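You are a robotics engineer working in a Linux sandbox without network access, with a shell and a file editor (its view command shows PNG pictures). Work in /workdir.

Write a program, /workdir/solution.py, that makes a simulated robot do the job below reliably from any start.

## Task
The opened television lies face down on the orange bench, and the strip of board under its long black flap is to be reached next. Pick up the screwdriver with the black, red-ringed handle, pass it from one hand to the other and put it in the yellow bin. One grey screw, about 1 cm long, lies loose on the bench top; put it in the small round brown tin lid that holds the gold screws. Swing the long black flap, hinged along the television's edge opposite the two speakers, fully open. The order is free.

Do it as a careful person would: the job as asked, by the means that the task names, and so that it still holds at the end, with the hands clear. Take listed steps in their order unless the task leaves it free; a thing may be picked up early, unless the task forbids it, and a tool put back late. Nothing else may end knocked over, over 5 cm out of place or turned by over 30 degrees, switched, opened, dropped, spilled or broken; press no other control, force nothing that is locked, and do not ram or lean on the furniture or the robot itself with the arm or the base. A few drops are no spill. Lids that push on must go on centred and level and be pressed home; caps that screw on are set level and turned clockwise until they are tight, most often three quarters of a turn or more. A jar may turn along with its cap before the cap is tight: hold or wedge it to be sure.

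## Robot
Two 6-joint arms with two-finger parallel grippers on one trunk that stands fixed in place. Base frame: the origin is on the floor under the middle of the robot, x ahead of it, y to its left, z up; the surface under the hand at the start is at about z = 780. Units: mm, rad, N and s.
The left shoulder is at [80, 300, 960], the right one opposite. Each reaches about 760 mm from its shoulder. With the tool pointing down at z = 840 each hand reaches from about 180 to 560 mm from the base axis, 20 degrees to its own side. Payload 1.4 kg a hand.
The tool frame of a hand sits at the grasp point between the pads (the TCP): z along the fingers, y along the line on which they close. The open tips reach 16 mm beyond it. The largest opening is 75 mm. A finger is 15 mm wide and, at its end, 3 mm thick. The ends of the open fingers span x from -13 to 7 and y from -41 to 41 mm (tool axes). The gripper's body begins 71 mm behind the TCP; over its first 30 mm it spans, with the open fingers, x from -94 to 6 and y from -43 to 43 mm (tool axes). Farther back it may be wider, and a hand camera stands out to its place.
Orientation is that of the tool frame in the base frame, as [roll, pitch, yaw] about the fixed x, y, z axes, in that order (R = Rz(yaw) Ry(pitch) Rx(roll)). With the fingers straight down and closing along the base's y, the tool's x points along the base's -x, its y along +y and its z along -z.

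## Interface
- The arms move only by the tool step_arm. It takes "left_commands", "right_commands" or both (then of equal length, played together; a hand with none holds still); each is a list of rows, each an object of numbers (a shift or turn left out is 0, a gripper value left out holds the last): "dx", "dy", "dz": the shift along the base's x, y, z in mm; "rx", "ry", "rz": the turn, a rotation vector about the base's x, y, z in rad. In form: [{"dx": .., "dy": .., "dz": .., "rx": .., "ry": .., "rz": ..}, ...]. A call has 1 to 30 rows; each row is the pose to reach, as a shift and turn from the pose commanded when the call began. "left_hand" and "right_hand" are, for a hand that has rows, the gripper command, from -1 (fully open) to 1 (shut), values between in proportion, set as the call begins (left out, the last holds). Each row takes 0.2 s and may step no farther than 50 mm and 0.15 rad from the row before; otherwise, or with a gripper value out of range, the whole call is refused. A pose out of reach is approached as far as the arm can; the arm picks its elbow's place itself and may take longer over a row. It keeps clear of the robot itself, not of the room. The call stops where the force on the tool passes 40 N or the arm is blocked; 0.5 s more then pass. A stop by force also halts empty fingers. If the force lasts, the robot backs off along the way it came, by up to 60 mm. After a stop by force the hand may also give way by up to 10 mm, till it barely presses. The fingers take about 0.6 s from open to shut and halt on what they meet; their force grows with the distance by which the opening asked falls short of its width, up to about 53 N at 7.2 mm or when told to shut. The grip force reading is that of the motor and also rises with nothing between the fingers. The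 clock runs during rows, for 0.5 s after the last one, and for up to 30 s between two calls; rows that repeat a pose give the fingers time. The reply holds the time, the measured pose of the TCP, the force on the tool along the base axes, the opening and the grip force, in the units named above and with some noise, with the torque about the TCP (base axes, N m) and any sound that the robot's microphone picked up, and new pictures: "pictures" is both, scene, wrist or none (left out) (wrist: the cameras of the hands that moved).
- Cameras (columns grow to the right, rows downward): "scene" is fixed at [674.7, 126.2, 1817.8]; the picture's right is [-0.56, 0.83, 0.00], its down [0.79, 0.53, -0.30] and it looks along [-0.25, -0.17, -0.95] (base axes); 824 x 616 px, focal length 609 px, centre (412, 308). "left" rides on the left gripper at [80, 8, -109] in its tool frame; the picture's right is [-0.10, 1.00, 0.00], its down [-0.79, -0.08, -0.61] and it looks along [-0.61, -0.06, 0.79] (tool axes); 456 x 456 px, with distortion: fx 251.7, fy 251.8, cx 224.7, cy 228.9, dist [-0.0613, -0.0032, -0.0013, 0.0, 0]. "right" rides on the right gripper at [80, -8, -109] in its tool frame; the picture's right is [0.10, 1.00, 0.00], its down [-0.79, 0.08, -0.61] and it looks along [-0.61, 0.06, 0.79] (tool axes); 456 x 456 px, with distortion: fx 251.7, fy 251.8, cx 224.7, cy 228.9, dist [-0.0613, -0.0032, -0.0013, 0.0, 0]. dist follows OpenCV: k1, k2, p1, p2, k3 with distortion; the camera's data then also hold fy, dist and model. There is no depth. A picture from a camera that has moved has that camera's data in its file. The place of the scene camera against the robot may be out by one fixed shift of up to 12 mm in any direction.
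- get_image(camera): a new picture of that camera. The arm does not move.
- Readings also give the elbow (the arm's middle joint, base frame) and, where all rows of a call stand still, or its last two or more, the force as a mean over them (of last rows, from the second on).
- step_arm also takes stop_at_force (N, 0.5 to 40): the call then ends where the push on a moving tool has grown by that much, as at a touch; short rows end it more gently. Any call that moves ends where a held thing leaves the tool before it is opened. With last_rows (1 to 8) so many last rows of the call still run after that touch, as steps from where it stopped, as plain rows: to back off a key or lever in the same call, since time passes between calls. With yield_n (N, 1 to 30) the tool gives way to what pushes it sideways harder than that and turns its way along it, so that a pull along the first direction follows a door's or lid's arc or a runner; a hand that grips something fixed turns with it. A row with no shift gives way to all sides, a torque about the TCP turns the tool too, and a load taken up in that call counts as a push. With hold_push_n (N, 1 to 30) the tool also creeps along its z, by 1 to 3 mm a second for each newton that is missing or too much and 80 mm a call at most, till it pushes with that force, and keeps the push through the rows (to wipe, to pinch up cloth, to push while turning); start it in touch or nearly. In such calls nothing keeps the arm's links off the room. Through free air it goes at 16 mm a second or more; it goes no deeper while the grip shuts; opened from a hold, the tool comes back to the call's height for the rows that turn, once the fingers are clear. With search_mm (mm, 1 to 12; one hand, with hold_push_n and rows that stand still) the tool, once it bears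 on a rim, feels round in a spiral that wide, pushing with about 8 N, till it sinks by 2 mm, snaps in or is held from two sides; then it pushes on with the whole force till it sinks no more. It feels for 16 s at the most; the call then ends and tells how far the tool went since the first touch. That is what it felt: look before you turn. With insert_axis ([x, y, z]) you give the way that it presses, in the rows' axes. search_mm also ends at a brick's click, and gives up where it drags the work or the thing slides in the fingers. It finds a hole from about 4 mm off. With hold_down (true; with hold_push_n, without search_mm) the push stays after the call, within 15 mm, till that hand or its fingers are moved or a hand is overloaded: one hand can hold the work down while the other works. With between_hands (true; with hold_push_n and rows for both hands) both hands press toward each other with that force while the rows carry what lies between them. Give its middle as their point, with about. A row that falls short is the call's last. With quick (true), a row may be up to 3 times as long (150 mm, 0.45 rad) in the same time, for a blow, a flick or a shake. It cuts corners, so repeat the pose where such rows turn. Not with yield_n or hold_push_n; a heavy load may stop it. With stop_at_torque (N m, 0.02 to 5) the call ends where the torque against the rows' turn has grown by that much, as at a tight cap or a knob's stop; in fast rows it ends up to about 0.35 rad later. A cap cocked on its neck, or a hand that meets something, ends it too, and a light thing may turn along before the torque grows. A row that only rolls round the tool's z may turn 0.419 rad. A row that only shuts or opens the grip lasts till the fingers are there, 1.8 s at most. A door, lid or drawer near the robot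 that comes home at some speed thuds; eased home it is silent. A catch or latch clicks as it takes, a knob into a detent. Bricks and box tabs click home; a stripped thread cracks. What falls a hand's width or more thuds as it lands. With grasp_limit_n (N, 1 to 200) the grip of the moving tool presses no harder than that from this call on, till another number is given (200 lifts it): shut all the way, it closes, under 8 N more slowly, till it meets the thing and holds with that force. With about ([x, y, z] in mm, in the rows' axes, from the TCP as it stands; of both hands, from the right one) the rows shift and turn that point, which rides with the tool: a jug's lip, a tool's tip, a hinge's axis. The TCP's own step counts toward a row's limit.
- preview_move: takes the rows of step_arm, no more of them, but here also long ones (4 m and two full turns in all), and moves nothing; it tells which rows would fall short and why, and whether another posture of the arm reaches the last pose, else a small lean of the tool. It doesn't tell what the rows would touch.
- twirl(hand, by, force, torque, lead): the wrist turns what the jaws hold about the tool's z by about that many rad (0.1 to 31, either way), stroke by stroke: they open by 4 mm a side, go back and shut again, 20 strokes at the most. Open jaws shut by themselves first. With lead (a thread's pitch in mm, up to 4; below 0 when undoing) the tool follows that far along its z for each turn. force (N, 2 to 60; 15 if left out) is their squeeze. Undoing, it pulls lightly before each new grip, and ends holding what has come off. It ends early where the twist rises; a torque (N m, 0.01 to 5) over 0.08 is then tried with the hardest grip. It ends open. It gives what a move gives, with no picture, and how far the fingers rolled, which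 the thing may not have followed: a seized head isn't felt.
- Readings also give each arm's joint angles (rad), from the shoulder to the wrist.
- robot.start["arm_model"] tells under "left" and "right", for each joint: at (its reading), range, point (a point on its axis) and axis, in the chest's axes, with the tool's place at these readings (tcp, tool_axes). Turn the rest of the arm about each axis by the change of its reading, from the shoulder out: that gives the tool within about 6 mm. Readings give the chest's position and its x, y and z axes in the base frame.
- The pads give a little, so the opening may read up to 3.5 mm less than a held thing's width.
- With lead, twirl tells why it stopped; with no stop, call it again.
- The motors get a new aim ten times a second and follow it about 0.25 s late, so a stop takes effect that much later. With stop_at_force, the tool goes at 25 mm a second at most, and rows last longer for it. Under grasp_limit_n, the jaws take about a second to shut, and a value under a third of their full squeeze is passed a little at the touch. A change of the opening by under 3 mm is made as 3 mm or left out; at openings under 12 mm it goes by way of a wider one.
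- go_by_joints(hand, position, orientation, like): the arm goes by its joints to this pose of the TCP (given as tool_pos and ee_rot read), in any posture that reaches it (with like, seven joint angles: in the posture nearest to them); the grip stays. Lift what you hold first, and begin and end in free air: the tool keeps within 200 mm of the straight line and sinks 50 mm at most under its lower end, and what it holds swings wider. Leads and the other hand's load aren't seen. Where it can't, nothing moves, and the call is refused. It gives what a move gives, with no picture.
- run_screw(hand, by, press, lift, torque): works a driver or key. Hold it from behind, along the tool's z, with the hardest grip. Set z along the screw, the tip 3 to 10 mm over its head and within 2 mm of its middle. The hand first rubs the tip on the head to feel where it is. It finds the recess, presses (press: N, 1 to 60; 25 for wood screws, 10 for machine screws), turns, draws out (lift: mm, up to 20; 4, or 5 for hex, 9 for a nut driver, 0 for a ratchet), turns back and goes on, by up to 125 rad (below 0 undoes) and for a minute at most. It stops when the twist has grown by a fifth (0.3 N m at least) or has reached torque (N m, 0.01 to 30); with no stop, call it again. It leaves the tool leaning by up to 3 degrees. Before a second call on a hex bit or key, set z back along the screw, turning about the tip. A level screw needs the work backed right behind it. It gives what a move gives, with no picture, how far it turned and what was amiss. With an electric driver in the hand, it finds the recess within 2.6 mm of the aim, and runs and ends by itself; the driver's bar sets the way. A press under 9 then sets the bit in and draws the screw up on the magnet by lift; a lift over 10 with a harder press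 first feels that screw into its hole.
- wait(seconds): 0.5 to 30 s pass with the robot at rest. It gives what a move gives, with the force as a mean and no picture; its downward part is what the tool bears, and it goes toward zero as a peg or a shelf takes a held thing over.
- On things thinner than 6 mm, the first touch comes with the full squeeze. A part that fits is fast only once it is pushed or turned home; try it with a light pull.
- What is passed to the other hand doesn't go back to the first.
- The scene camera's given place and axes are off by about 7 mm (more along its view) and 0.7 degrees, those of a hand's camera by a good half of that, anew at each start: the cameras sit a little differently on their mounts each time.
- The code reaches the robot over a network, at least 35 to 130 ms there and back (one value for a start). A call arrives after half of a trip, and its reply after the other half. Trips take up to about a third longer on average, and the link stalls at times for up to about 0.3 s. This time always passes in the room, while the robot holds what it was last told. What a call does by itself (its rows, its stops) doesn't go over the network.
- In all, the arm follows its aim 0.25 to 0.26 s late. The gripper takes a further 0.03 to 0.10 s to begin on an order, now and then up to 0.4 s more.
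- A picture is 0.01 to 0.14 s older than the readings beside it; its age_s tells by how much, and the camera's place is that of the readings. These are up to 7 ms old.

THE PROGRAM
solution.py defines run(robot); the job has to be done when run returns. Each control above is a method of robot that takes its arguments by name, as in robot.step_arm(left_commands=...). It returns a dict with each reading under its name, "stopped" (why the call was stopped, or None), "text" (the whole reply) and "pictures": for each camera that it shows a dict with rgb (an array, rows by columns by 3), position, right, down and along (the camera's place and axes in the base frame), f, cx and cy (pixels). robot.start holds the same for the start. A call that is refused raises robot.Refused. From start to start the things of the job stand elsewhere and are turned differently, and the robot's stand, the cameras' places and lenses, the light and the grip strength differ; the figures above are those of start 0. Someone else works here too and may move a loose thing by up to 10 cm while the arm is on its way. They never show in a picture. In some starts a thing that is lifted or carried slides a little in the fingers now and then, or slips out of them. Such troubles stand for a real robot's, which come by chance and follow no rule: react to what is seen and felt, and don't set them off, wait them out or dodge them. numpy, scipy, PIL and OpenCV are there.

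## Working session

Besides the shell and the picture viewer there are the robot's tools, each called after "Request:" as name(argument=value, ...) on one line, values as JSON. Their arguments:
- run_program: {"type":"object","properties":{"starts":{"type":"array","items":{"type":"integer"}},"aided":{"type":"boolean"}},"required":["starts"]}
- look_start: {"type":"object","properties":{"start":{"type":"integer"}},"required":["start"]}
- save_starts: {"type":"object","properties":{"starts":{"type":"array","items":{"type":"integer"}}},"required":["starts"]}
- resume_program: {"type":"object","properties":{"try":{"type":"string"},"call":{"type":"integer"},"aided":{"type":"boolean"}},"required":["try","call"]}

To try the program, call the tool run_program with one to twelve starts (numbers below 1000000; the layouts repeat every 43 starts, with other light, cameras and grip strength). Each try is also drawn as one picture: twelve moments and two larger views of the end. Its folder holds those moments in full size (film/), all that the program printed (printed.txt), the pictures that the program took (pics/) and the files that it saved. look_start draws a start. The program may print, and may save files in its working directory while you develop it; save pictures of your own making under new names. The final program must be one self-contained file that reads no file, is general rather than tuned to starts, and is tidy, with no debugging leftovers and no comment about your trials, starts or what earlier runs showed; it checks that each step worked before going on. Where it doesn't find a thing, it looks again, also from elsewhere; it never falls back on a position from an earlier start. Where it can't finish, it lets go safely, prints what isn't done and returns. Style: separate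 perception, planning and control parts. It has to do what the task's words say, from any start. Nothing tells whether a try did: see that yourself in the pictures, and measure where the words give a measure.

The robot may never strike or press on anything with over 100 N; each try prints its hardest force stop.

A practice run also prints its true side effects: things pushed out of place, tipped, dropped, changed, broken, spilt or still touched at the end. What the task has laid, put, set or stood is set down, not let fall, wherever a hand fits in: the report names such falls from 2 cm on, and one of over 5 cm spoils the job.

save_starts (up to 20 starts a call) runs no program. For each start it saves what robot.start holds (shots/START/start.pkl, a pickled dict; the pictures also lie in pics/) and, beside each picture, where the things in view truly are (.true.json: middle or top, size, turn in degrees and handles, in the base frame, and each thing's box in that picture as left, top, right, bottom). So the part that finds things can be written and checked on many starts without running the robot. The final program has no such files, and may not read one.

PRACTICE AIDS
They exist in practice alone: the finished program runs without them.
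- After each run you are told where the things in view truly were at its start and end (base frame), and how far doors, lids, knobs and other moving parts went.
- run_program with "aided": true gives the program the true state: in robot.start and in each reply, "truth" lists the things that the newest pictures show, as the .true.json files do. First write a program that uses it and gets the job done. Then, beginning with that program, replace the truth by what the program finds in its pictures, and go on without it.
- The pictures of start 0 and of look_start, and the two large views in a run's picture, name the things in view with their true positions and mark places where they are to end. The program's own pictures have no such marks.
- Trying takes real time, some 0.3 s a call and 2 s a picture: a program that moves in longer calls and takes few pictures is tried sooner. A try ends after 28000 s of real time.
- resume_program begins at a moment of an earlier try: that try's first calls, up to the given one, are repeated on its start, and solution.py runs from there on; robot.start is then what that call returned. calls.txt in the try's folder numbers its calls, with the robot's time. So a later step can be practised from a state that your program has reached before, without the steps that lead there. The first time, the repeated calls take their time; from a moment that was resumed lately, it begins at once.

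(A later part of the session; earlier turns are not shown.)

```bash
cd /workdir && sed -n 1760,2320p solution.py
```

```text
            succeeds(self.recover)
        for arm in self.rig.arms:
            if arm.holding:
                succeeds(self.let_go, arm)
        return False

    def recover(self):
        for arm in self.rig.arms:
            if not arm.holding:
                if arm.shut:
                    arm.grip(15)
                if arm.pose.tip[2] < SAFE_Z - 6:
                    self.back_off(arm, 30)
                self.rise(arm)

    def resting_pose(self, arm):
        """A tool pose in which the load lies on a free spot."""
        return arm.pose

    def let_go(self, arm):
        """Sets the load down on a free spot, or failing that on whatever is beneath it."""
        succeeds(lambda: self.travel(arm, self.resting_pose(arm).shifted(15 * UP), LADEN_Z))
        arm.touch_down(arm.pose.tip[2] - BENCH_Z + 10)
        arm.grip(arm.opening + 12)
        self.rise(arm)

    def back_off(self, arm, distance):
        arm.move(arm.pose.shifted(-distance * arm.pose.R[:, 2]), 50, learn=False)

    def rise(self, arm, height=SAFE_Z):
        if arm.pose.tip[2] < height - 6:
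            arm.move(arm.pose.at_height(height), 90)

    def travel(self, arm, goal, height=SAFE_Z):
        self.rise(arm, height)
        arm.move(goal.at_height(max(height, goal.tip[2])))
        if goal.tip[2] < height - 1:
            arm.move(goal, 90)

    def hover(self, arm, point, turn=0.0, height=SAFE_Z):
        """Takes a picture with the fingers above `point`."""
        height = max(height, LADEN_Z) if arm.load else height
        self.travel(arm, hover_pose(arm, np.array([*point[:2], height]), turn * DEG), height)
        return arm.look()

    def park(self, arm):
        side = 1 if arm is self.left else -1
        pose = Pose(np.array([260.0, side * 470, 990]), hand_axes(side * 40 * DEG))
        if np.linalg.norm(arm.pose.p - pose.p) > 30:
            self.travel(arm, pose)

    def bench_row(self, depth, count=4):
        """Points to hover over, along the bare part of the bench, `depth` mm behind its front."""
        return [(self.rig.map.front + depth, y) for y in np.linspace(-40, -340, count)]

    def fresh_angle(self):
        """A turn of the hand that differs from attempt to attempt, to see things from elsewhere."""
        return (0, 35, -35)[self.failures % 3]

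    def looks(self, arm, points):
        """Views one after the other: the scene camera's, then the hand's from above the points."""
        yield self.rig.look()
        for point in points:
            yield self.hover(arm, point, self.fresh_angle())

    def update_flap(self, scene):
        known = self.layout.flap
        self.layout.flap = Flap.aligned(scene, Flap().find(scene, known) or known)

    def update_bin(self, view):
        pose = Bin().find(view, self.layout.bin)
        if pose is not None:
            self.layout.bin = pose
        return pose is not None

    def update_lid(self, view):
        place = Lid.find(view)
        if place is not None:
            self.layout.lid = place
        return place is not None

    def seek(self, update, name):
        """Looks over the bench till `update` has found its thing."""
        points = self.bench_row(100) + self.bench_row(230)[::-1]
        if not any(map(update, self.looks(self.right, points))):
            raise Trouble(f"the {name} is nowhere to be seen")

    def check_bin_stays(self):
        before = self.layout.bin
        self.update_bin(self.rig.look())
        if np.linalg.norm(self.layout.bin.p - before.p) > self.MOVED:
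            raise Trouble("the bin has been moved")


class Survey(Step):
    """Ties both hands' cameras to the map and finds the large things."""

    UNDONE = "the bench could not be surveyed, so nothing is done"
    ATTEMPTS = 3
    SPOTS = {"left": [(450, 250, 0), (450, 120, 45), (560, 200, -15), (470, 50, 60)],
             "right": [(490, -40, -10), (420, -20, 15), (520, -120, 25), (430, -100, -35)]}

    def attempt(self):
        for arm in self.rig.arms:
            self.park(arm)
        self.rig.look()
        for arm in self.rig.arms:
            if arm.side not in self.rig.map.calibrated:
                for x, y, turn in self.SPOTS[arm.side]:
                    self.hover(arm, (x, y), turn, SAFE_Z + 20)
                self.rig.map.calibrate(arm.side)
                self.park(arm)
        scene = self.rig.look()
        self.layout.flap = Flap.aligned(scene, Flap().find(scene) or self.seek_flap(scene))
        if not self.update_bin(scene):
            self.seek(self.update_bin, "bin")
        self.update_lid(scene)

    def seek_flap(self, scene):
        views = [self.hover(self.left, (610, y), self.fresh_angle(), SAFE_Z + 90)
                 for y in (170, 370)]
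        self.park(self.left)
        views.append(scene)
        sighting = Flap().fit(views, Flap().all_guesses(views))
        if sighting.clarity < Flap.LEAST_CLARITY / 2:
            raise Trouble("the flap is nowhere to be seen")
        return sighting.pose


class ScrewStep(Step):
    """The right hand pinches the screw from above and sets it down in the middle of the lid."""

    UNDONE = "the grey screw is not in the tin lid"
    ATTEMPTS, CLOSER_LOOKS = 10, 5
    OPENING, RELEASE = 20, 13
    OVER_GOLD = 8               # this far over the lid's floor the fingers clear its screws
    CARRY_Z = BENCH_Z + 28

    def __init__(self, rig, layout):
        super().__init__(rig, layout)
        self.arm = self.right
        self.tried = []                 # the places of the specks that the hand went for
        self.taken_at = None            # the tool pose in which it was last picked up

    def attempt(self):
        if self.layout.lid is None:
            self.seek(self.update_lid, "lid")
        if not self.arm.holding:
            if self.taken_at and self.is_in_lid():
                return
            self.pick(self.search().place)
        self.put()
        if not self.is_in_lid():
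            raise Trouble("the screw is not seen in the lid")

    def search(self):
        """The likeliest speck on the bench. Doubtful ones get a closer look from two sides."""
        rows = [self.bench_row(50, 6), self.bench_row(160)[::-1], self.bench_row(260)]
        views = [self.hover(self.arm, point, self.fresh_angle())
                 for row in rows[:2 + self.failures % 2] for point in row]
        scene = self.rig.look()
        self.update_flap(self.rig.map.overview)
        self.update_bin(scene)
        self.update_lid(scene)
        specks, visited = self.ranked_specks(views), []
        while specks and len(visited) < self.CLOSER_LOOKS:
            enough = Speck.LIKELY if specks[0].count_near(visited) else Speck.SURE
            doubtful = [speck.place for speck in specks if not speck.count_near(visited)]
            if self.promise(specks[0]) > enough or not doubtful:
                break
            visited.append(doubtful[0])
            views += [self.hover(self.arm, doubtful[0] + aside * Y_AXIS, turn)
                      for aside, turn in ((-35, -30), (35, 30))]
            specks = self.ranked_specks(views)
        if not specks or specks[0].merit < Speck.LIKELY / (1 + self.failures / 3):
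            raise Trouble("the screw is nowhere to be seen")
        return specks[0]

    def promise(self, speck):
        """A speck promises less each time that the hand has gone for it in vain."""
        return speck.merit * 0.4 ** speck.count_near(self.tried)

    def ranked_specks(self, views):
        layout = self.layout
        specks = Screw.specks(views, [layout.bin.apply(Bin.corners)], layout.on_open_bench)
        return sorted(specks, key=self.promise, reverse=True)

    def plan_grasp(self, place):
        blocks, cloth = self.layout.blocks(), nearest_cloth(self.rig.map.overview, place)
        if cloth is not None:
            blocks.append(Block.behind(cloth, place, BENCH_Z + 6))
        options = pinch_options(self.arm, place - UP, self.OPENING, 4)
        return best_pose(self.arm, options, Body(self.OPENING), blocks, self.layout.bin_walls())

    def pick(self, place):
        arm, place = self.arm, np.array([*place[:2], BENCH_Z + Screw.HEAD_HEIGHT])
        self.tried.append(place)
        grasp = self.plan_grasp(place)
        arm.grip(self.OPENING)
        self.travel(arm, grasp.at_height(SAFE_Z))
        self.check_bin_stays()
        arm.move(grasp.shifted(50 * UP), 90)
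        for height, reach in ((22, 4), (10, 3)):
            seen = Screw.spot(arm.look(), place, reach)
            if seen is None:
                raise Trouble("the screw is not where it was seen")
            grasp, place = grasp.shifted(seen - place), seen
            arm.move(grasp.shifted(height * UP), 60)
        if not arm.touch_down(20, grasp.tip):
            raise Trouble("the fingers did not find the bench")
        if self.failures:               # it may lie on its side by now, lower than it stood
            arm.grip(self.RELEASE)
            arm.nudge(-3 * UP)
        arm.grip(0)
        if not (arm.holding and arm.opening < Screw.LENGTH):
            arm.grip(self.OPENING)
            raise Trouble("the fingers shut beside the screw")
        self.taken_at = arm.pose
        arm.move(arm.pose.shifted(22 * UP), 40, learn=False)

    def put(self):
        arm, layout = self.arm, self.layout
        self.update_bin(self.rig.look())
        body = Body(self.RELEASE)
        options = pinch_options(arm, layout.lid + (self.OVER_GOLD + 2) * UP, self.RELEASE, 2)
        release = best_pose(arm, options, body, layout.blocks(with_lid=False), layout.bin_walls())
        height = travel_height(body, arm.pose, release, layout.blocks(), self.CARRY_Z)
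        self.travel(arm, release.at_height(height), height)
        self.check_bin_stays()
        for rise in (16, 7):
            if not arm.holding:
                raise Trouble("the screw has slipped out")
            expected, layout.lid = layout.lid, None
            found = self.update_lid(arm.look())
            if not found or np.linalg.norm(layout.lid - expected) > 2 * self.MOVED:
                raise Trouble("the lid is not where it was seen")
            release = release.shifted(layout.lid - expected)
            arm.move(release.shifted(rise * UP), 50)
        arm.creep(release.tip, -UP, arm.TOUCH_STEP)
        if not arm.holding or np.linalg.norm(arm.pose.tip - release.tip) > 7:
            raise Trouble("the screw did not get down into the lid")
        arm.grip(self.RELEASE)
        arm.move(arm.pose.shifted(40 * UP), 50)

    def is_in_lid(self):
        for turn in (None, 30, -30):
            if turn is None and np.linalg.norm(self.arm.pose.tip - self.layout.lid) < 70:
                view = self.arm.look()
            else:
                view = self.hover(self.arm, self.layout.lid, turn or 0)
            if self.update_lid(view):
                strength = Lid.greyness(view, self.layout.lid)
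                if strength > Lid.LEAST_GREYNESS:
                    return True
        return False

    def resting_pose(self, arm):
        return self.taken_at


class ScrewdriverStep(Step):
    """The left hand picks it up by one end of its handle, and the right hand takes the other."""

    UNDONE = "the screwdriver is not in the yellow bin"
    OPENING, TAKING, RELEASE = 34, 42, 28
    BUTT, WAIST, NECK = 16, 44, 70      # places to hold it, from its butt
    LYING = [10, 10, 3, 10, 3]          # how far its pose may be off (see Screwdriver.fit)
    HELD = [8, 1.5, 5, 1.5, 15]
    OFFERED = [4, 4, 4, 3, 3]

    def __init__(self, rig, layout):
        super().__init__(rig, layout)
        self.held = None                # its pose in the frame of the tool that holds it
        self.passed = False

    def attempt(self):
        if not (self.left.holding or self.right.holding):
            arm = self.right if self.passed else self.left
            pose = self.locate(arm)
            if self.passed and self.is_in_bin(pose):
                return
            self.pick(arm, pose)
        if self.left.holding and self.held.R[0, 0] < 0:
            self.let_go(self.left)
            raise Trouble("the screwdriver had to be turned round")
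        if self.left.holding:
            self.hand_over()
        self.park(self.left)
        self.put()
        pose = self.spot(self.right.look())
        if pose is None or not self.is_in_bin(pose):
            raise Trouble("the screwdriver is not seen in the bin")

    def is_in_bin(self, pose):
        return self.layout.in_bin(pose.apply([[5, 0, 0], [Screwdriver.HANDLE, 0, 0]])).all()

    def spot(self, view):
        """Its pose, if this view shows it lying on the television or on the bench."""
        for floor in (Layout.TELEVISION_TOP, BENCH_Z):
            pose = Screwdriver.find(view, floor + Screwdriver.RADIUS)
            if pose is not None:
                middle = pose.apply(self.WAIST * X_AXIS)
                ray = middle - view.pose.p
                rise = self.layout.floor_at(middle) + Screwdriver.RADIUS - middle[2]
                return pose.shifted(ray * rise / ray[2])
        return None

    def locate(self, arm):
        """Its pose as the hand's camera sees it."""
        for other in self.rig.arms:
            self.park(other)
        scene = self.rig.look()
        self.update_flap(scene)
        self.update_bin(scene)
        self.update_lid(scene)
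        rough = self.spot(scene)
        points = [rough.apply(self.WAIST * X_AXIS) + 20 * X_AXIS] if rough else []
        points += [self.layout.flap.apply([across, -220, 0]) for across in (-220, -110)]
        if arm is self.right:
            points += [self.layout.bin.p] + self.bench_row(100) + self.bench_row(230)[::-1]
        for point in points:
            pose = self.spot(self.hover(arm, point, self.fresh_angle()))
            if pose is not None:
                return pose
        raise Trouble("the screwdriver is nowhere to be seen")

    def hold(self, arm, held):
        self.held = held
        arm.load = [held.apply(piece) for piece in Screwdriver.PIECES]

    def clasp(self, arm, pose):
        """Shuts the fingers on the handle, which comes to lie midway between them."""
        held = arm.pose.inverse() @ pose
        arm.grip(0)
        least = Screwdriver.THINNEST - min(self.failures, 3)
        if not least < arm.opening < 2.5 * Screwdriver.RADIUS:
            arm.grip(self.TAKING)
            raise Trouble("the fingers missed the screwdriver's handle")
        self.hold(arm, Screwdriver.pose(held.p * [1, 0, 1], held.R[:, 0] * [1, 0, 1]))

    def inspect(self, arm):
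        """Looks how it sits in the fingers."""
        seen = Screwdriver.track(arm.look(register=False).from_tool(), self.held, self.HELD)
        if not arm.holding:
            raise Trouble("the screwdriver has slipped out")
        self.hold(arm, seen or self.held)

    def pick(self, arm, pose):
        stations = {1: self.NECK, -1: self.WAIST} if self.passed else {1: self.BUTT, -1: self.NECK}
        grasp = best_pose(arm, handle_options(arm, pose, stations), Body(self.OPENING),
                          self.layout.blocks())
        arm.grip(self.OPENING)
        self.travel(arm, grasp.at_height(SAFE_Z))
        views = []
        for rise in (35, 10):
            views.append(arm.look())
            seen = Screwdriver.track(views[-1], pose, self.LYING)
            if seen is None or np.linalg.norm((seen.p - pose.p)[:2]) > self.MOVED:
                raise Trouble("the screwdriver is not where it was seen")
            seen = Screwdriver.fit(views, seen, self.LYING)
            grasp, pose = seen @ pose.inverse() @ grasp, seen
            arm.move(grasp.shifted(rise * UP), 60)
        arm.creep(grasp.tip, -UP, 3)
        if arm.pose.tip[2] > grasp.tip[2] + 4:
            raise Trouble("the fingers did not get down beside the screwdriver")
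        self.clasp(arm, pose)
        arm.move(arm.pose.shifted(30 * UP), 50)
        self.inspect(arm)

    def hand_over(self):
        """A second try allows for a slide on the way; if that fails, it is picked up anew."""
        giver, taker, second_try = self.left, self.right, self.failures % 2
        if not taker.holding:
            plan = Handover.plan(giver, taker, self.layout, self.held, self.NECK)
            height = travel_height(Body(giver.opening, giver.load), giver.pose, plan.giver,
                                   self.layout.blocks(), plan.giver.tip[2])
            self.travel(giver, plan.giver, height)
            if second_try:
                self.inspect(giver)
            try:
                self.take(self.NECK, plan.taker_axes)
            except Trouble:
                self.back_off(taker, 60)
                self.park(taker)
                if second_try and giver.holding:
                    self.let_go(giver)
                raise
        self.passed = True
        giver.grip(self.OPENING)
        self.back_off(giver, 60)

    def take(self, station, axes):
        giver, taker = self.left, self.right
        offered = giver.pose @ self.held
        depth = 10 + 3 * min(self.failures, 2)
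        taker.grip(self.TAKING)
        self.travel(taker, handle_grasp(offered, station, axes, -55))
        for beyond in (-18, depth, depth):
            pose = Screwdriver.track(taker.look(register=False), offered, self.OFFERED)
            if pose is None or not giver.holding:
                raise Trouble("the right hand does not see the screwdriver in the left")
            taker.settle(handle_grasp(pose, station, axes, beyond), 2.5)
        self.clasp(taker, pose)

    def plan_release(self):
        arm, layout = self.right, self.layout
        body = Body(self.RELEASE, arm.load)
        options = bin_options(arm, layout.bin, self.held, body)
        release = best_pose(arm, options, body, layout.blocks())
        return release, max(BENCH_Z + Bin.HEIGHT + 20 - body.lowest(release.R), arm.pose.tip[2])

    def get_over_bin(self):
        """Follows the bin till the hand's camera sees it where it is expected."""
        arm, layout = self.right, self.layout
        self.update_bin(self.rig.look())
        for _ in range(3):
            release, height = self.plan_release()
            self.travel(arm, release.at_height(height), max(height, LADEN_Z))
            self.inspect(arm)
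            expected, views = layout.bin, [arm.look(), self.rig.look()]
            sighting = Bin().fit(views, [expected] + Bin().all_guesses(views))
            if sighting.clarity < Bin.LEAST_CLARITY:
                self.seek(self.update_bin, "bin")
                continue
            layout.bin = sighting.pose
            if np.linalg.norm(layout.bin.p - expected.p) < self.MOVED:
                return
        raise Trouble("the bin is not where it was seen")

    def put(self):
        arm = self.right
        self.inspect(arm)
        self.get_over_bin()
        release, height = self.plan_release()
        arm.move(release.at_height(height), 60)
        arm.move(release.shifted(12 * UP), 60)
        arm.touch_down(24)
        if not arm.holding or arm.pose.tip[2] > release.tip[2] + 15:
            raise Trouble("the screwdriver did not get down into the bin")
        arm.grip(self.RELEASE)
        self.rise(arm)

    def resting_pose(self, arm):
        body = Body(self.OPENING, arm.load)
        options = resting_options(arm, self.layout.free_spots(), self.held, body)
        return best_pose(arm, options, body, self.layout.blocks())


class FlapStep(Step):
    """The left hand, tilted, slips its lower fingertip under the flap and sweeps it round."""

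    UNDONE = "the flap is not fully open"
    ATTEMPTS = 4
    OPENING = 24
    STATION = 50                        # along the hinge, clear of the ribbon cable
    RADIUS = 22
    BACK = Layout.TELEVISION_TOP - Flap.HINGE_Z
    ENTRIES = (7.5, 6.0, 9.0, 7.5)      # heights over the television's back, one for each attempt

    def __init__(self, rig, layout):
        super().__init__(rig, layout)
        self.arm = self.left
        self.level = 0.0                # how much higher the television is than it was seen
        self.touched = False

    def attempt(self):
        if not self.touched:
            self.locate()
        self.feel_level()
        try:
            self.slip_under()
            self.sweep()
        finally:
            self.back_off(self.arm, 30)
            self.rise(self.arm)
        flap = self.layout.flap
        if not Flap.is_open(self.hover(self.arm, flap.apply([15, 0, 0])), flap):
            raise Trouble("the flap is not seen open")

    def locate(self):
        for arm in self.rig.arms:
            self.park(arm)
        scene = self.rig.look()
        self.update_flap(scene)
        rough = self.layout.flap
        views = [self.hover(self.arm, rough.apply([-30, along, 0])) for along in (-90, 110)]
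        sighting = Flap().fit(views + [scene], [rough])
        self.layout.flap = Flap.aligned(scene, sighting.pose)

    def hook(self, across, height):
        """The tool pose with the lower fingertip at this place beside the hinge."""
        flap = self.layout.flap
        axes = hand_axes(flap.yaw - 90 * DEG, 0, 45 * DEG)
        fingertip = flap.apply([across, self.STATION, height + self.level])
        return Pose.of_tip(fingertip + axes[:, 1] * (self.OPENING / 2 + 1.2), axes)

    def fingertip(self):
        """Where the lower fingertip is, in the flap's axes, from its place on the hinge."""
        return (self.arm.pose.tip - self.hook(0, 0).tip) @ self.layout.flap.R

    def feel_level(self):
        arm = self.arm
        arm.grip(self.OPENING)
        self.travel(arm, self.hook(-58, self.BACK + 30))
        arm.look()
        arm.move(self.hook(-58, self.BACK + 12), 40)
        if not arm.touch_down(22):
            raise Trouble("the finger did not find the television's back")
        arm.look()
        excess = self.fingertip()[2] - 1 - self.BACK
        if abs(excess) > 6:
            raise Trouble("the finger stopped short of the television's back")
        self.level += excess

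    def slip_under(self):
        arm, outward = self.arm, self.layout.flap.R[:, 0]
        height = self.BACK + self.ENTRIES[self.failures]
        arm.move(self.hook(-54, height), 40)
        arm.creep(self.hook(-40, height).tip, outward, 4)
        arm.look()
        if not arm.creep(self.hook(-self.RADIUS, height).tip, outward, 3):
            raise Trouble("the finger did not get under the flap")

    def sweep(self):
        """Goes round the hinge, then straight down till the flap's stop holds the finger back."""
        self.touched, angle, stalls = True, -np.inf, 0
        for _ in range(40):
            x, _, z = now = self.fingertip()
            before, angle = angle, np.pi / 2 + np.arctan2(x, z)
            stalls = stalls + 1 if angle - before < 2 * DEG else 0
            if angle > Flap.OPEN - 11 * DEG and stalls >= (2 if angle > Flap.OPEN else 4):
                return
            if angle > Flap.OPEN + 33 * DEG or stalls > 7:
                break
            ahead = Flap.across(angle + 13 * DEG, self.RADIUS + 3 * ramp(angle / DEG, 50, 110))
            if angle < 120 * DEG:
                self.arm.nudge(self.layout.flap.R @ (ahead - now))
            else:
                stalls += not succeeds(self.arm.nudge, -3 * UP)
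        raise Trouble("the finger did not meet the flap's stop")


def run(robot):
    rig, layout = Rig(robot), Layout()
    survey = Survey(rig, layout)
    undone = [survey]
    if survey.run():
        steps = [kind(rig, layout) for kind in (ScrewStep, ScrewdriverStep, FlapStep)]
        undone = [step for step in steps if not step.run()]
    for arm in rig.arms:
        succeeds(survey.park, arm)
    for step in undone:
        print(f"Not done: {step.UNDONE}.")
    if not undone:
        print("Done.")
```

Request:
run_program(starts=[40,41,42,120,129,133,138,145,150,155])

```text
start 40: the program ran to its end; ended at 326 s after 184 calls; force stops 0; side effects: none; picture: runs/034_start40/film.png
truly, at the start (base frame, mm): black cross-head screwdriver middle [487.0, 86.0, 807.0], turned -150.0 degrees; salvage bin middle [469.0, -263.0, 817.0], turned -20.0 degrees; spare screw middle [459.0, -115.0, 784.0], turned -122.0 degrees; tin lid middle [626.0, -153.0, 784.0], turned 0.0 degrees; source board cover middle [688.0, 311.0, 808.0], turned to -0.0 degrees (shut 0.0, open 130.0); tape on the bracket middle [400.0, 292.0, 801.0], its own corners [[388.0, 331.0, 801.0], [395.0, 251.0, 801.0], [413.0, 253.0, 801.0], [405.0, 333.0, 801.0]], 100% lying open; right speaker lead middle [427.0, 282.0, 803.0]; board screw middle [437.0, 288.0, 804.0], turned -85.0 degrees; speaker lead plug middle [446.0, 335.0, 808.0], turned 170.0 degrees; key and sensor board middle [369.0, 286.0, 795.0], turned -85.0 degrees; left speaker lead middle [414.0, 362.0, 806.0]; key lead middle [438.0, 346.0, 802.0]; key lead plug middle [484.0, 339.0, 808.0], turned 169.0 degrees; left speaker middle [377.0, 404.0, 813.0], turned -85.0 degrees; board screw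 middle [445.0, 203.0, 804.0], turned -85.0 degrees; backlight lead plug middle [505.0, 341.0, 808.0], turned 170.0 degrees
truly, at the end (base frame, mm): black cross-head screwdriver middle [471.0, -266.0, 790.0], turned -112.0 degrees; salvage bin middle [468.0, -262.0, 817.0], turned -20.0 degrees; tin lid middle [626.0, -153.0, 784.0], turned 0.0 degrees; source board cover middle [720.0, 315.0, 813.0], turned to 130.0 degrees (shut 0.0, open 130.0); left speaker middle [379.0, 405.0, 813.0], turned -85.0 degrees; left speaker lead middle [415.0, 363.0, 806.0]; backlight lead middle [461.0, 467.0, 801.0]; key lead middle [439.0, 347.0, 802.0]; tape on the backlight lead middle [471.0, 501.0, 799.0], its own corners [[440.0, 482.0, 799.0], [508.0, 503.0, 799.0], [503.0, 520.0, 799.0], [435.0, 498.0, 799.0]], 100% lying open; key and sensor board middle [370.0, 287.0, 795.0], turned -85.0 degrees; tape on the bracket middle [402.0, 293.0, 801.0], its own corners [[389.0, 332.0, 801.0], [396.0, 252.0, 801.0], [414.0, 254.0, 801.0], [407.0, 334.0, 801.0]], 100% lying open; right speaker lead middle [428.0, 283.0, 803.0]; key lead plug middle [486.0, 339.0, 808.0], turned 168.0 degrees; tape over the leads middle [497.0, 371.0, 800.0], its own corners [[461.0, 354.0, 799.0], [536.0, 370.0, 799.0], [533.0, 387.0, 799.0], [458.0, 371.0, 799.0]], 100% lying open; main board middle [512.0, 254.0, 812.0], turned 169.0 degrees; television bezel middle [535.0, 303.0, 789.0], turned -85.0 degrees
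truly, parts that move: source board cover turns from 0 (shut) to 130 (open) degrees: -0 at the start, -0 to 130 on the way, 130 at the end
Done.

start 41: the program ran to its end; ended at 309 s after 188 calls; force stops 0; side effects: none; picture: runs/034_start41/film.png
truly, at the start (base frame, mm): black cross-head screwdriver middle [487.0, -14.0, 807.0], turned -150.0 degrees; salvage bin middle [522.0, -431.0, 817.0], turned 46.0 degrees; tin lid middle [486.0, -258.0, 784.0], turned 118.0 degrees; source board cover middle [688.0, 211.0, 808.0], turned to -0.0 degrees (shut 0.0, open 130.0); left speaker middle [377.0, 304.0, 813.0], turned -85.0 degrees; left speaker lead middle [414.0, 262.0, 806.0]; key lead middle [438.0, 246.0, 802.0]; speaker lead plug middle [446.0, 235.0, 808.0], turned 170.0 degrees; backlight lead middle [459.0, 367.0, 801.0]; key lead plug middle [484.0, 239.0, 808.0], turned 169.0 degrees; tape over the leads middle [495.0, 270.0, 800.0], its own corners [[460.0, 254.0, 799.0], [534.0, 270.0, 799.0], [531.0, 286.0, 799.0], [456.0, 270.0, 799.0]], 100% lying open; tape on the bracket middle [400.0, 192.0, 801.0], its own corners [[388.0, 231.0, 801.0], [395.0, 151.0, 801.0], [413.0, 153.0, 801.0], [405.0, 233.0, 801.0]], 100% lying open; spare screw middle [478.0, -251.0, 786.0], turned -108.0 degrees; board screw middle [437.0, 188.0, 804.0], turned -85.0 degrees; backlight lead plug middle [505.0, 241.0, 808.0], turned 170.0 degrees; right speaker lead middle [427.0, 182.0, 803.0]
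truly, at the end (base frame, mm): black cross-head screwdriver middle [512.0, -516.0, 790.0], turned 135.0 degrees; salvage bin middle [508.0, -514.0, 817.0], turned 46.0 degrees; tin lid middle [486.0, -258.0, 784.0], turned 118.0 degrees; source board cover middle [719.0, 214.0, 813.0], turned to 130.0 degrees (shut 0.0, open 130.0); left speaker middle [378.0, 304.0, 813.0], turned -85.0 degrees; tape on the backlight lead middle [470.0, 400.0, 799.0], its own corners [[439.0, 381.0, 799.0], [507.0, 403.0, 799.0], [502.0, 419.0, 799.0], [433.0, 398.0, 799.0]], 100% lying open; backlight lead middle [460.0, 367.0, 801.0]; left speaker lead middle [414.0, 262.0, 806.0]; key lead middle [438.0, 247.0, 802.0]; speaker lead plug middle [447.0, 235.0, 808.0], turned 169.0 degrees; tape over the leads middle [496.0, 270.0, 800.0], its own corners [[460.0, 254.0, 799.0], [535.0, 270.0, 799.0], [531.0, 286.0, 799.0], [457.0, 270.0, 799.0]], 100% lying open; key and sensor board middle [369.0, 186.0, 795.0], turned -85.0 degrees; tape on the bracket middle [401.0, 192.0, 801.0], its own corners [[388.0, 231.0, 801.0], [395.0, 152.0, 801.0], [413.0, 153.0, 801.0], [406.0, 233.0, 801.0]], 100% lying open; key lead plug middle [485.0, 239.0, 808.0], turned 169.0 degrees; backlight lead plug middle [506.0, 241.0, 808.0], turned 169.0 degrees; shielded inverter board middle [466.0, 651.0, 727.0], turned 178.0 degrees
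truly, parts that move: source board cover turns from 0 (shut) to 130 (open) degrees: -0 at the start, -0 to 130 on the way, 130 at the end
Done.

start 42: the program ran to its end; ended at 302 s after 186 calls; force stops 0; side effects: none; picture: runs/034_start42/film.png
truly, at the start (base frame, mm): black cross-head screwdriver middle [487.0, 36.0, 807.0], turned -150.0 degrees; salvage bin middle [485.0, -424.0, 817.0], turned 3.0 degrees; spare screw middle [416.0, -137.0, 784.0], turned -41.0 degrees; tin lid middle [554.0, -182.0, 784.0], turned -8.0 degrees; source board cover middle [688.0, 261.0, 808.0], turned to -0.0 degrees (shut 0.0, open 130.0); left speaker lead middle [414.0, 312.0, 806.0]; speaker lead plug middle [446.0, 285.0, 808.0], turned 170.0 degrees; key lead middle [438.0, 296.0, 802.0]; left speaker middle [377.0, 354.0, 813.0], turned -85.0 degrees; tape on the bracket middle [400.0, 242.0, 801.0], its own corners [[388.0, 281.0, 801.0], [395.0, 201.0, 801.0], [413.0, 203.0, 801.0], [405.0, 283.0, 801.0]], 100% lying open; right speaker lead middle [427.0, 232.0, 803.0]; key and sensor board middle [369.0, 236.0, 795.0], turned -85.0 degrees; key lead plug middle [484.0, 289.0, 808.0], turned 169.0 degrees; tape over the leads middle [495.0, 320.0, 800.0], its own corners [[460.0, 304.0, 799.0], [534.0, 320.0, 799.0], [531.0, 336.0, 799.0], [456.0, 320.0, 799.0]], 100% lying open; backlight lead plug middle [505.0, 291.0, 808.0], turned 170.0 degrees; backlight lead middle [459.0, 417.0, 801.0]
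truly, at the end (base frame, mm): black cross-head screwdriver middle [482.0, -426.0, 790.0], turned 90.0 degrees; salvage bin middle [484.0, -424.0, 817.0], turned 3.0 degrees; tin lid middle [553.0, -181.0, 784.0], turned -8.0 degrees; source board cover middle [720.0, 265.0, 813.0], turned to 130.0 degrees (shut 0.0, open 130.0); left speaker middle [378.0, 354.0, 813.0], turned -85.0 degrees; backlight lead middle [460.0, 417.0, 801.0]; tape on the backlight lead middle [471.0, 450.0, 799.0], its own corners [[439.0, 432.0, 799.0], [507.0, 453.0, 799.0], [502.0, 469.0, 799.0], [434.0, 448.0, 799.0]], 100% lying open; left speaker lead middle [414.0, 312.0, 806.0]; key lead middle [439.0, 297.0, 802.0]; key and sensor board middle [370.0, 236.0, 795.0], turned -85.0 degrees; tape on the bracket middle [401.0, 243.0, 801.0], its own corners [[388.0, 282.0, 801.0], [396.0, 202.0, 801.0], [414.0, 203.0, 801.0], [406.0, 283.0, 801.0]], 100% lying open; tape over the leads middle [496.0, 321.0, 800.0], its own corners [[461.0, 304.0, 799.0], [535.0, 320.0, 799.0], [532.0, 337.0, 799.0], [457.0, 320.0, 799.0]], 100% lying open; key lead plug middle [485.0, 289.0, 808.0], turned 168.0 degrees; right speaker lead middle [427.0, 233.0, 803.0]; television bezel middle [534.0, 253.0, 789.0], turned -85.0 degrees; opened television middle [541.0, 253.0, 801.0], turned -85.0 degrees
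truly, parts that move: source board cover turns from 0 (shut) to 130 (open) degrees: -0 at the start, -0 to 130 on the way, 130 at the end
Done.

start 120: the program ran to its end; ended at 309 s after 187 calls; force stops 0; side effects: none; picture: runs/034_start120/film.png
truly, at the start (base frame, mm): black cross-head screwdriver middle [387.0, 36.0, 807.0], turned -150.0 degrees; salvage bin middle [429.0, -368.0, 817.0], turned 64.0 degrees; spare screw middle [462.0, -152.0, 784.0], turned -81.0 degrees; tin lid middle [457.0, -228.0, 784.0], turned -104.0 degrees; source board cover middle [588.0, 261.0, 808.0], turned to -0.0 degrees (shut 0.0, open 130.0); backlight lead plug middle [405.0, 291.0, 808.0], turned 170.0 degrees; key lead plug middle [384.0, 289.0, 808.0], turned 169.0 degrees; tape over the leads middle [395.0, 320.0, 800.0], its own corners [[360.0, 304.0, 799.0], [434.0, 320.0, 799.0], [431.0, 336.0, 799.0], [356.0, 320.0, 799.0]], 100% lying open; speaker lead plug middle [346.0, 285.0, 808.0], turned 170.0 degrees; key lead middle [338.0, 296.0, 802.0]; board screw middle [456.0, 255.0, 805.0], turned -85.0 degrees; opened television middle [440.0, 253.0, 801.0], turned -85.0 degrees; television bezel middle [433.0, 252.0, 789.0], turned -85.0 degrees; left speaker lead middle [314.0, 312.0, 806.0]; board screw middle [337.0, 238.0, 804.0], turned -85.0 degrees; right speaker lead middle [327.0, 232.0, 803.0]
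truly, at the end (base frame, mm): black cross-head screwdriver middle [426.0, -370.0, 790.0], turned 153.0 degrees; salvage bin middle [429.0, -368.0, 817.0], turned 64.0 degrees; spare screw middle [460.0, -233.0, 786.0], turned 3.0 degrees; tin lid middle [457.0, -229.0, 784.0], turned -103.0 degrees; source board cover middle [621.0, 264.0, 813.0], turned to 130.0 degrees (shut 0.0, open 130.0); left speaker middle [280.0, 355.0, 813.0], turned -85.0 degrees; backlight lead middle [362.0, 418.0, 801.0]; tape on the backlight lead middle [373.0, 451.0, 799.0], its own corners [[341.0, 432.0, 799.0], [409.0, 454.0, 799.0], [404.0, 470.0, 799.0], [336.0, 449.0, 799.0]], 100% lying open; left speaker lead middle [316.0, 313.0, 806.0]; key lead middle [340.0, 298.0, 802.0]; tape over the leads middle [398.0, 321.0, 800.0], its own corners [[362.0, 305.0, 799.0], [437.0, 321.0, 799.0], [434.0, 337.0, 799.0], [359.0, 321.0, 799.0]], 100% lying open; key lead plug middle [386.0, 290.0, 808.0], turned 168.0 degrees; tape on the bracket middle [302.0, 244.0, 801.0], its own corners [[290.0, 283.0, 801.0], [297.0, 203.0, 801.0], [315.0, 204.0, 801.0], [307.0, 284.0, 801.0]], 100% lying open; key and sensor board middle [271.0, 238.0, 795.0], turned -85.0 degrees; right speaker lead middle [329.0, 234.0, 803.0]; television bezel middle [435.0, 253.0, 789.0], turned -85.0 degrees
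truly, parts that move: source board cover turns from 0 (shut) to 130 (open) degrees: -0 at the start, -0 to 130 on the way, 130 at the end
Done.

start 129: the program ran to its end; ended at 322 s after 185 calls; force stops 1, the hardest at 40 N; side effects: none; picture: runs/034_start129/film.png
truly, at the start (base frame, mm): black cross-head screwdriver middle [387.0, 86.0, 807.0], turned -150.0 degrees; salvage bin middle [442.0, -310.0, 817.0], turned 153.0 degrees; spare screw middle [450.0, -56.0, 784.0], turned -144.0 degrees; tin lid middle [368.0, -142.0, 784.0], turned -66.0 degrees; source board cover middle [588.0, 311.0, 808.0], turned to -0.0 degrees (shut 0.0, open 130.0); key lead plug middle [384.0, 339.0, 808.0], turned 169.0 degrees; backlight lead plug middle [405.0, 341.0, 808.0], turned 170.0 degrees; main board middle [411.0, 253.0, 812.0], turned 170.0 degrees; board screw middle [456.0, 305.0, 805.0], turned -85.0 degrees; speaker lead plug middle [346.0, 335.0, 808.0], turned 170.0 degrees; board screw middle [337.0, 288.0, 804.0], turned -85.0 degrees; opened television middle [440.0, 303.0, 801.0], turned -85.0 degrees; television bezel middle [433.0, 302.0, 789.0], turned -85.0 degrees; right speaker lead middle [327.0, 282.0, 803.0]; tape over the leads middle [395.0, 370.0, 800.0], its own corners [[360.0, 354.0, 799.0], [434.0, 370.0, 799.0], [431.0, 386.0, 799.0], [356.0, 370.0, 799.0]], 100% lying open; key lead middle [338.0, 346.0, 802.0]
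truly, at the end (base frame, mm): black cross-head screwdriver middle [446.0, -309.0, 790.0], turned -117.0 degrees; salvage bin middle [442.0, -309.0, 817.0], turned 153.0 degrees; tin lid middle [368.0, -142.0, 784.0], turned -66.0 degrees; source board cover middle [621.0, 315.0, 813.0], turned to 130.0 degrees (shut 0.0, open 130.0); left speaker middle [280.0, 405.0, 813.0], turned -85.0 degrees; backlight lead middle [362.0, 468.0, 801.0]; left speaker lead middle [316.0, 363.0, 806.0]; tape on the backlight lead middle [373.0, 501.0, 799.0], its own corners [[341.0, 482.0, 799.0], [409.0, 504.0, 799.0], [404.0, 520.0, 799.0], [336.0, 499.0, 799.0]], 100% lying open; key lead middle [340.0, 348.0, 802.0]; tape over the leads middle [398.0, 371.0, 800.0], its own corners [[363.0, 355.0, 799.0], [437.0, 371.0, 799.0], [434.0, 387.0, 799.0], [359.0, 371.0, 799.0]], 100% lying open; key lead plug middle [387.0, 340.0, 808.0], turned 168.0 degrees; tape on the bracket middle [303.0, 294.0, 801.0], its own corners [[290.0, 333.0, 801.0], [297.0, 253.0, 801.0], [315.0, 254.0, 801.0], [308.0, 334.0, 801.0]], 100% lying open; key and sensor board middle [271.0, 287.0, 795.0], turned -85.0 degrees; right speaker lead middle [329.0, 284.0, 803.0]; television bezel middle [435.0, 303.0, 789.0], turned -85.0 degrees; opened television middle [443.0, 304.0, 801.0], turned -85.0 degrees
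truly, parts that move: source board cover turns from 0 (shut) to 130 (open) degrees: -0 at the start, -0 to 130 on the way, 130 at the end
Halted: stopped in row 2 (left hand): the force on the tool passed its limit at 40 N (the readings are from after the stop); the commanded pose is now the measured one
Done.

start 133: the program ran to its end; ended at 313 s after 189 calls; force stops 1, the hardest at 40 N; side effects: none; picture: runs/034_start133/film.png
truly, at the start (base frame, mm): black cross-head screwdriver middle [437.0, 36.0, 807.0], turned -150.0 degrees; salvage bin middle [462.0, -365.0, 817.0], turned -94.0 degrees; spare screw middle [458.0, -90.0, 784.0], turned -83.0 degrees; tin lid middle [475.0, -253.0, 784.0], turned -98.0 degrees; source board cover middle [638.0, 261.0, 808.0], turned to -0.0 degrees (shut 0.0, open 130.0); speaker lead plug middle [396.0, 285.0, 808.0], turned 170.0 degrees; key lead middle [388.0, 296.0, 802.0]; key lead plug middle [434.0, 289.0, 808.0], turned 169.0 degrees; left speaker lead middle [364.0, 312.0, 806.0]; backlight lead plug middle [455.0, 291.0, 808.0], turned 170.0 degrees; tape over the leads middle [445.0, 320.0, 800.0], its own corners [[410.0, 304.0, 799.0], [484.0, 320.0, 799.0], [481.0, 336.0, 799.0], [406.0, 320.0, 799.0]], 100% lying open; board screw middle [387.0, 238.0, 804.0], turned -85.0 degrees; right speaker lead middle [377.0, 232.0, 803.0]; tape on the bracket middle [350.0, 242.0, 801.0], its own corners [[338.0, 281.0, 801.0], [345.0, 201.0, 801.0], [363.0, 203.0, 801.0], [355.0, 283.0, 801.0]], 100% lying open; left speaker middle [327.0, 354.0, 813.0], turned -85.0 degrees; spare screw middle [477.0, -264.0, 786.0], turned 36.0 degrees
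truly, at the end (base frame, mm): black cross-head screwdriver middle [462.0, -365.0, 790.0], turned 175.0 degrees; salvage bin middle [462.0, -365.0, 817.0], turned -94.0 degrees; spare screw middle [474.0, -255.0, 788.0], turned -76.0 degrees; tin lid middle [475.0, -253.0, 784.0], turned -98.0 degrees; source board cover middle [673.0, 264.0, 813.0], turned to 130.0 degrees (shut 0.0, open 130.0); left speaker middle [332.0, 356.0, 813.0], turned -85.0 degrees; backlight lead middle [414.0, 418.0, 801.0]; tape on the backlight lead middle [425.0, 452.0, 799.0], its own corners [[393.0, 433.0, 799.0], [461.0, 454.0, 799.0], [456.0, 470.0, 799.0], [388.0, 449.0, 799.0]], 100% lying open; left speaker lead middle [367.0, 314.0, 806.0]; key lead middle [392.0, 298.0, 802.0]; speaker lead plug middle [400.0, 287.0, 808.0], turned 168.0 degrees; tape over the leads middle [449.0, 322.0, 800.0], its own corners [[414.0, 306.0, 799.0], [488.0, 321.0, 799.0], [485.0, 338.0, 799.0], [410.0, 322.0, 799.0]], 100% lying open; key lead plug middle [438.0, 290.0, 808.0], turned 168.0 degrees; tape on the bracket middle [354.0, 244.0, 801.0], its own corners [[341.0, 283.0, 801.0], [348.0, 204.0, 801.0], [366.0, 205.0, 801.0], [359.0, 285.0, 801.0]], 100% lying open; key and sensor board middle [322.0, 238.0, 795.0], turned -85.0 degrees; right speaker lead middle [380.0, 234.0, 803.0]
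truly, parts that move: source board cover turns from 0 (shut) to 130 (open) degrees: -0 at the start, -0 to 130 on the way, 130 at the end
Halted: stopped in row 2 (left hand): the force on the tool passed its limit at 40 N (the readings are from after the stop); the commanded pose is now the measured one
Done.

start 138: the program ran to its end; ended at 358 s after 210 calls; force stops 0; side effects: none; picture: runs/034_start138/film.png
truly, at the start (base frame, mm): black cross-head screwdriver middle [487.0, 86.0, 807.0], turned -150.0 degrees; salvage bin middle [454.0, -296.0, 817.0], turned 0.0 degrees; tin lid middle [582.0, -147.0, 784.0], turned -90.0 degrees; source board cover middle [688.0, 311.0, 808.0], turned to -0.0 degrees (shut 0.0, open 130.0); tape on the bracket middle [400.0, 292.0, 801.0], its own corners [[388.0, 331.0, 801.0], [395.0, 251.0, 801.0], [413.0, 253.0, 801.0], [405.0, 333.0, 801.0]], 100% lying open; right speaker lead middle [427.0, 282.0, 803.0]; board screw middle [437.0, 288.0, 804.0], turned -85.0 degrees; key and sensor board middle [369.0, 286.0, 795.0], turned -85.0 degrees; speaker lead plug middle [446.0, 335.0, 808.0], turned 170.0 degrees; left speaker lead middle [414.0, 362.0, 806.0]; key lead middle [438.0, 346.0, 802.0]; key lead plug middle [484.0, 339.0, 808.0], turned 169.0 degrees; left speaker middle [377.0, 404.0, 813.0], turned -85.0 degrees; board screw middle [445.0, 203.0, 804.0], turned -85.0 degrees; main board middle [511.0, 253.0, 812.0], turned 170.0 degrees; backlight lead plug middle [505.0, 341.0, 808.0], turned 170.0 degrees
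truly, at the end (base frame, mm): black cross-head screwdriver middle [459.0, -299.0, 790.0], turned -91.0 degrees; salvage bin middle [452.0, -296.0, 817.0], turned -1.0 degrees; tin lid middle [582.0, -147.0, 784.0], turned -90.0 degrees; source board cover middle [720.0, 314.0, 813.0], turned to 130.0 degrees (shut 0.0, open 130.0); left speaker middle [379.0, 405.0, 813.0], turned -85.0 degrees; left speaker lead middle [415.0, 363.0, 806.0]; backlight lead middle [460.0, 467.0, 801.0]; tape on the backlight lead middle [471.0, 501.0, 799.0], its own corners [[439.0, 482.0, 799.0], [507.0, 503.0, 799.0], [502.0, 519.0, 799.0], [434.0, 498.0, 799.0]], 100% lying open; key lead middle [439.0, 347.0, 802.0]; key and sensor board middle [370.0, 287.0, 795.0], turned -85.0 degrees; speaker lead plug middle [447.0, 336.0, 808.0], turned 169.0 degrees; tape on the bracket middle [401.0, 293.0, 801.0], its own corners [[388.0, 332.0, 801.0], [396.0, 252.0, 801.0], [414.0, 254.0, 801.0], [406.0, 333.0, 801.0]], 100% lying open; right speaker lead middle [428.0, 283.0, 803.0]; key lead plug middle [485.0, 339.0, 808.0], turned 169.0 degrees; tape over the leads middle [496.0, 371.0, 800.0], its own corners [[461.0, 354.0, 799.0], [535.0, 370.0, 799.0], [532.0, 387.0, 799.0], [457.0, 371.0, 799.0]], 100% lying open; backlight lead plug middle [506.0, 341.0, 808.0], turned 169.0 degrees
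truly, parts that move: source board cover turns from 0 (shut) to 130 (open) degrees: -0 at the start, -0 to 130 on the way, 130 at the end
Halted: stopped in row 6 (left hand): the held thing left the tool; the commanded pose is now the measured one
Done.

start 145: the program ran to its end; ended at 314 s after 183 calls; force stops 0; side effects: none; picture: runs/034_start145/film.png
truly, at the start (base frame, mm): black cross-head screwdriver middle [437.0, 86.0, 807.0], turned -150.0 degrees; salvage bin middle [518.0, -364.0, 817.0], turned -169.0 degrees; tin lid middle [558.0, -208.0, 784.0], turned -172.0 degrees; source board cover middle [638.0, 311.0, 808.0], turned to -0.0 degrees (shut 0.0, open 130.0); board screw middle [387.0, 288.0, 804.0], turned -85.0 degrees; right speaker lead middle [377.0, 282.0, 803.0]; speaker lead plug middle [396.0, 335.0, 808.0], turned 170.0 degrees; tape on the bracket middle [350.0, 292.0, 801.0], its own corners [[338.0, 331.0, 801.0], [345.0, 251.0, 801.0], [363.0, 253.0, 801.0], [355.0, 333.0, 801.0]], 100% lying open; key lead plug middle [434.0, 339.0, 808.0], turned 169.0 degrees; key lead middle [388.0, 346.0, 802.0]; left speaker lead middle [364.0, 362.0, 806.0]; backlight lead plug middle [455.0, 341.0, 808.0], turned 170.0 degrees; main board middle [461.0, 253.0, 812.0], turned 170.0 degrees; key and sensor board middle [319.0, 286.0, 795.0], turned -85.0 degrees; tape over the leads middle [445.0, 370.0, 800.0], its own corners [[410.0, 354.0, 799.0], [484.0, 370.0, 799.0], [481.0, 386.0, 799.0], [406.0, 370.0, 799.0]], 100% lying open; board screw middle [395.0, 203.0, 804.0], turned -85.0 degrees
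truly, at the end (base frame, mm): black cross-head screwdriver middle [515.0, -368.0, 790.0], turned 98.0 degrees; salvage bin middle [518.0, -364.0, 817.0], turned -169.0 degrees; tin lid middle [558.0, -208.0, 784.0], turned -172.0 degrees; source board cover middle [671.0, 315.0, 813.0], turned to 130.0 degrees (shut 0.0, open 130.0); left speaker middle [330.0, 406.0, 813.0], turned -85.0 degrees; left speaker lead middle [366.0, 364.0, 806.0]; backlight lead middle [412.0, 468.0, 801.0]; tape on the backlight lead middle [423.0, 501.0, 799.0], its own corners [[391.0, 483.0, 799.0], [460.0, 504.0, 799.0], [455.0, 520.0, 799.0], [386.0, 499.0, 799.0]], 100% lying open; key lead middle [390.0, 348.0, 802.0]; key and sensor board middle [321.0, 288.0, 795.0], turned -85.0 degrees; tape on the bracket middle [352.0, 294.0, 801.0], its own corners [[340.0, 333.0, 801.0], [347.0, 253.0, 801.0], [365.0, 255.0, 801.0], [358.0, 335.0, 801.0]], 100% lying open; tape over the leads middle [448.0, 372.0, 800.0], its own corners [[413.0, 355.0, 799.0], [487.0, 371.0, 799.0], [484.0, 387.0, 799.0], [409.0, 372.0, 799.0]], 100% lying open; right speaker lead middle [379.0, 284.0, 803.0]; television bezel middle [485.0, 303.0, 789.0], turned -85.0 degrees; main board middle [463.0, 255.0, 812.0], turned 169.0 degrees; opened television middle [493.0, 304.0, 801.0], turned -85.0 degrees
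truly, parts that move: source board cover turns from 0 (shut) to 130 (open) degrees: -0 at the start, -0 to 130 on the way, 130 at the end
Done.

start 150: the program ran to its end; ended at 335 s after 188 calls; force stops 0; side effects: none; picture: runs/034_start150/film.png
truly, at the start (base frame, mm): black cross-head screwdriver middle [487.0, 86.0, 807.0], turned -150.0 degrees; salvage bin middle [478.0, -306.0, 817.0], turned 21.0 degrees; spare screw middle [531.0, -48.0, 784.0], turned 35.0 degrees; tin lid middle [613.0, -219.0, 784.0], turned 95.0 degrees; source board cover middle [688.0, 311.0, 808.0], turned to -0.0 degrees (shut 0.0, open 130.0); tape on the bracket middle [400.0, 292.0, 801.0], its own corners [[388.0, 331.0, 801.0], [395.0, 251.0, 801.0], [413.0, 253.0, 801.0], [405.0, 333.0, 801.0]], 100% lying open; right speaker lead middle [427.0, 282.0, 803.0]; board screw middle [437.0, 288.0, 804.0], turned -85.0 degrees; speaker lead plug middle [446.0, 335.0, 808.0], turned 170.0 degrees; key and sensor board middle [369.0, 286.0, 795.0], turned -85.0 degrees; left speaker lead middle [414.0, 362.0, 806.0]; key lead middle [438.0, 346.0, 802.0]; key lead plug middle [484.0, 339.0, 808.0], turned 169.0 degrees; left speaker middle [377.0, 404.0, 813.0], turned -85.0 degrees; board screw middle [445.0, 203.0, 804.0], turned -85.0 degrees; backlight lead plug middle [505.0, 341.0, 808.0], turned 170.0 degrees
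truly, at the end (base frame, mm): black cross-head screwdriver middle [479.0, -307.0, 790.0], turned 109.0 degrees; salvage bin middle [477.0, -307.0, 817.0], turned 21.0 degrees; tin lid middle [613.0, -219.0, 784.0], turned 94.0 degrees; source board cover middle [721.0, 315.0, 813.0], turned to 130.0 degrees (shut 0.0, open 130.0); left speaker middle [380.0, 405.0, 813.0], turned -85.0 degrees; left speaker lead middle [416.0, 363.0, 806.0]; backlight lead middle [462.0, 468.0, 801.0]; tape on the backlight lead middle [472.0, 501.0, 799.0], its own corners [[441.0, 482.0, 799.0], [509.0, 504.0, 799.0], [504.0, 520.0, 799.0], [435.0, 498.0, 799.0]], 100% lying open; key lead middle [440.0, 347.0, 802.0]; key and sensor board middle [371.0, 287.0, 795.0], turned -85.0 degrees; speaker lead plug middle [448.0, 336.0, 808.0], turned 169.0 degrees; tape on the bracket middle [402.0, 293.0, 801.0], its own corners [[390.0, 332.0, 801.0], [397.0, 252.0, 801.0], [415.0, 254.0, 801.0], [407.0, 334.0, 801.0]], 100% lying open; right speaker lead middle [429.0, 283.0, 803.0]; key lead plug middle [486.0, 340.0, 808.0], turned 169.0 degrees; tape over the leads middle [497.0, 371.0, 800.0], its own corners [[462.0, 355.0, 799.0], [536.0, 370.0, 799.0], [533.0, 387.0, 799.0], [458.0, 371.0, 799.0]], 100% lying open; backlight lead plug middle [507.0, 342.0, 808.0], turned 169.0 degrees
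truly, parts that move: source board cover turns from 0 (shut) to 130 (open) degrees: -0 at the start, -0 to 130 on the way, 130 at the end
Done.

start 155: the program ran to its end; ended at 299 s after 187 calls; force stops 0; side effects: none; picture: runs/034_start155/film.png
truly, at the start (base frame, mm): black cross-head screwdriver middle [387.0, 36.0, 807.0], turned -150.0 degrees; salvage bin middle [374.0, -426.0, 817.0], turned -9.0 degrees; spare screw middle [435.0, -108.0, 784.0], turned -148.0 degrees; tin lid middle [463.0, -282.0, 784.0], turned 120.0 degrees; source board cover middle [588.0, 261.0, 808.0], turned to -0.0 degrees (shut 0.0, open 130.0); backlight lead plug middle [405.0, 291.0, 808.0], turned 170.0 degrees; key lead plug middle [384.0, 289.0, 808.0], turned 169.0 degrees; tape over the leads middle [395.0, 320.0, 800.0], its own corners [[360.0, 304.0, 799.0], [434.0, 320.0, 799.0], [431.0, 336.0, 799.0], [356.0, 320.0, 799.0]], 100% lying open; speaker lead plug middle [346.0, 285.0, 808.0], turned 170.0 degrees; key lead middle [338.0, 296.0, 802.0]; board screw middle [456.0, 255.0, 805.0], turned -85.0 degrees; opened television middle [440.0, 253.0, 801.0], turned -85.0 degrees; television bezel middle [433.0, 252.0, 789.0], turned -85.0 degrees; left speaker lead middle [314.0, 312.0, 806.0]; board screw middle [337.0, 238.0, 804.0], turned -85.0 degrees; spare screw middle [454.0, -275.0, 786.0], turned -105.0 degrees
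truly, at the end (base frame, mm): black cross-head screwdriver middle [374.0, -423.0, 790.0], turned 77.0 degrees; salvage bin middle [370.0, -425.0, 817.0], turned -9.0 degrees; tin lid middle [463.0, -282.0, 784.0], turned 120.0 degrees; source board cover middle [621.0, 265.0, 813.0], turned to 130.0 degrees (shut 0.0, open 130.0); left speaker middle [280.0, 356.0, 813.0], turned -85.0 degrees; backlight lead middle [363.0, 418.0, 801.0]; tape on the backlight lead middle [373.0, 452.0, 799.0], its own corners [[341.0, 433.0, 799.0], [410.0, 454.0, 799.0], [405.0, 470.0, 799.0], [336.0, 449.0, 799.0]], 100% lying open; left speaker lead middle [316.0, 314.0, 806.0]; key lead middle [340.0, 298.0, 802.0]; speaker lead plug middle [349.0, 287.0, 808.0], turned 169.0 degrees; tape over the leads middle [398.0, 322.0, 800.0], its own corners [[363.0, 305.0, 799.0], [437.0, 321.0, 799.0], [434.0, 338.0, 799.0], [359.0, 322.0, 799.0]], 100% lying open; key lead plug middle [387.0, 290.0, 808.0], turned 169.0 degrees; backlight lead plug middle [408.0, 292.0, 808.0], turned 169.0 degrees; tape on the bracket middle [303.0, 244.0, 801.0], its own corners [[290.0, 283.0, 801.0], [297.0, 203.0, 801.0], [315.0, 205.0, 801.0], [308.0, 285.0, 801.0]], 100% lying open; key and sensor board middle [271.0, 238.0, 795.0], turned -85.0 degrees; right speaker lead middle [329.0, 234.0, 803.0]
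truly, parts that move: source board cover turns from 0 (shut) to 130 (open) degrees: -0 at the start, -0 to 130 on the way, 130 at the end
Done.
```

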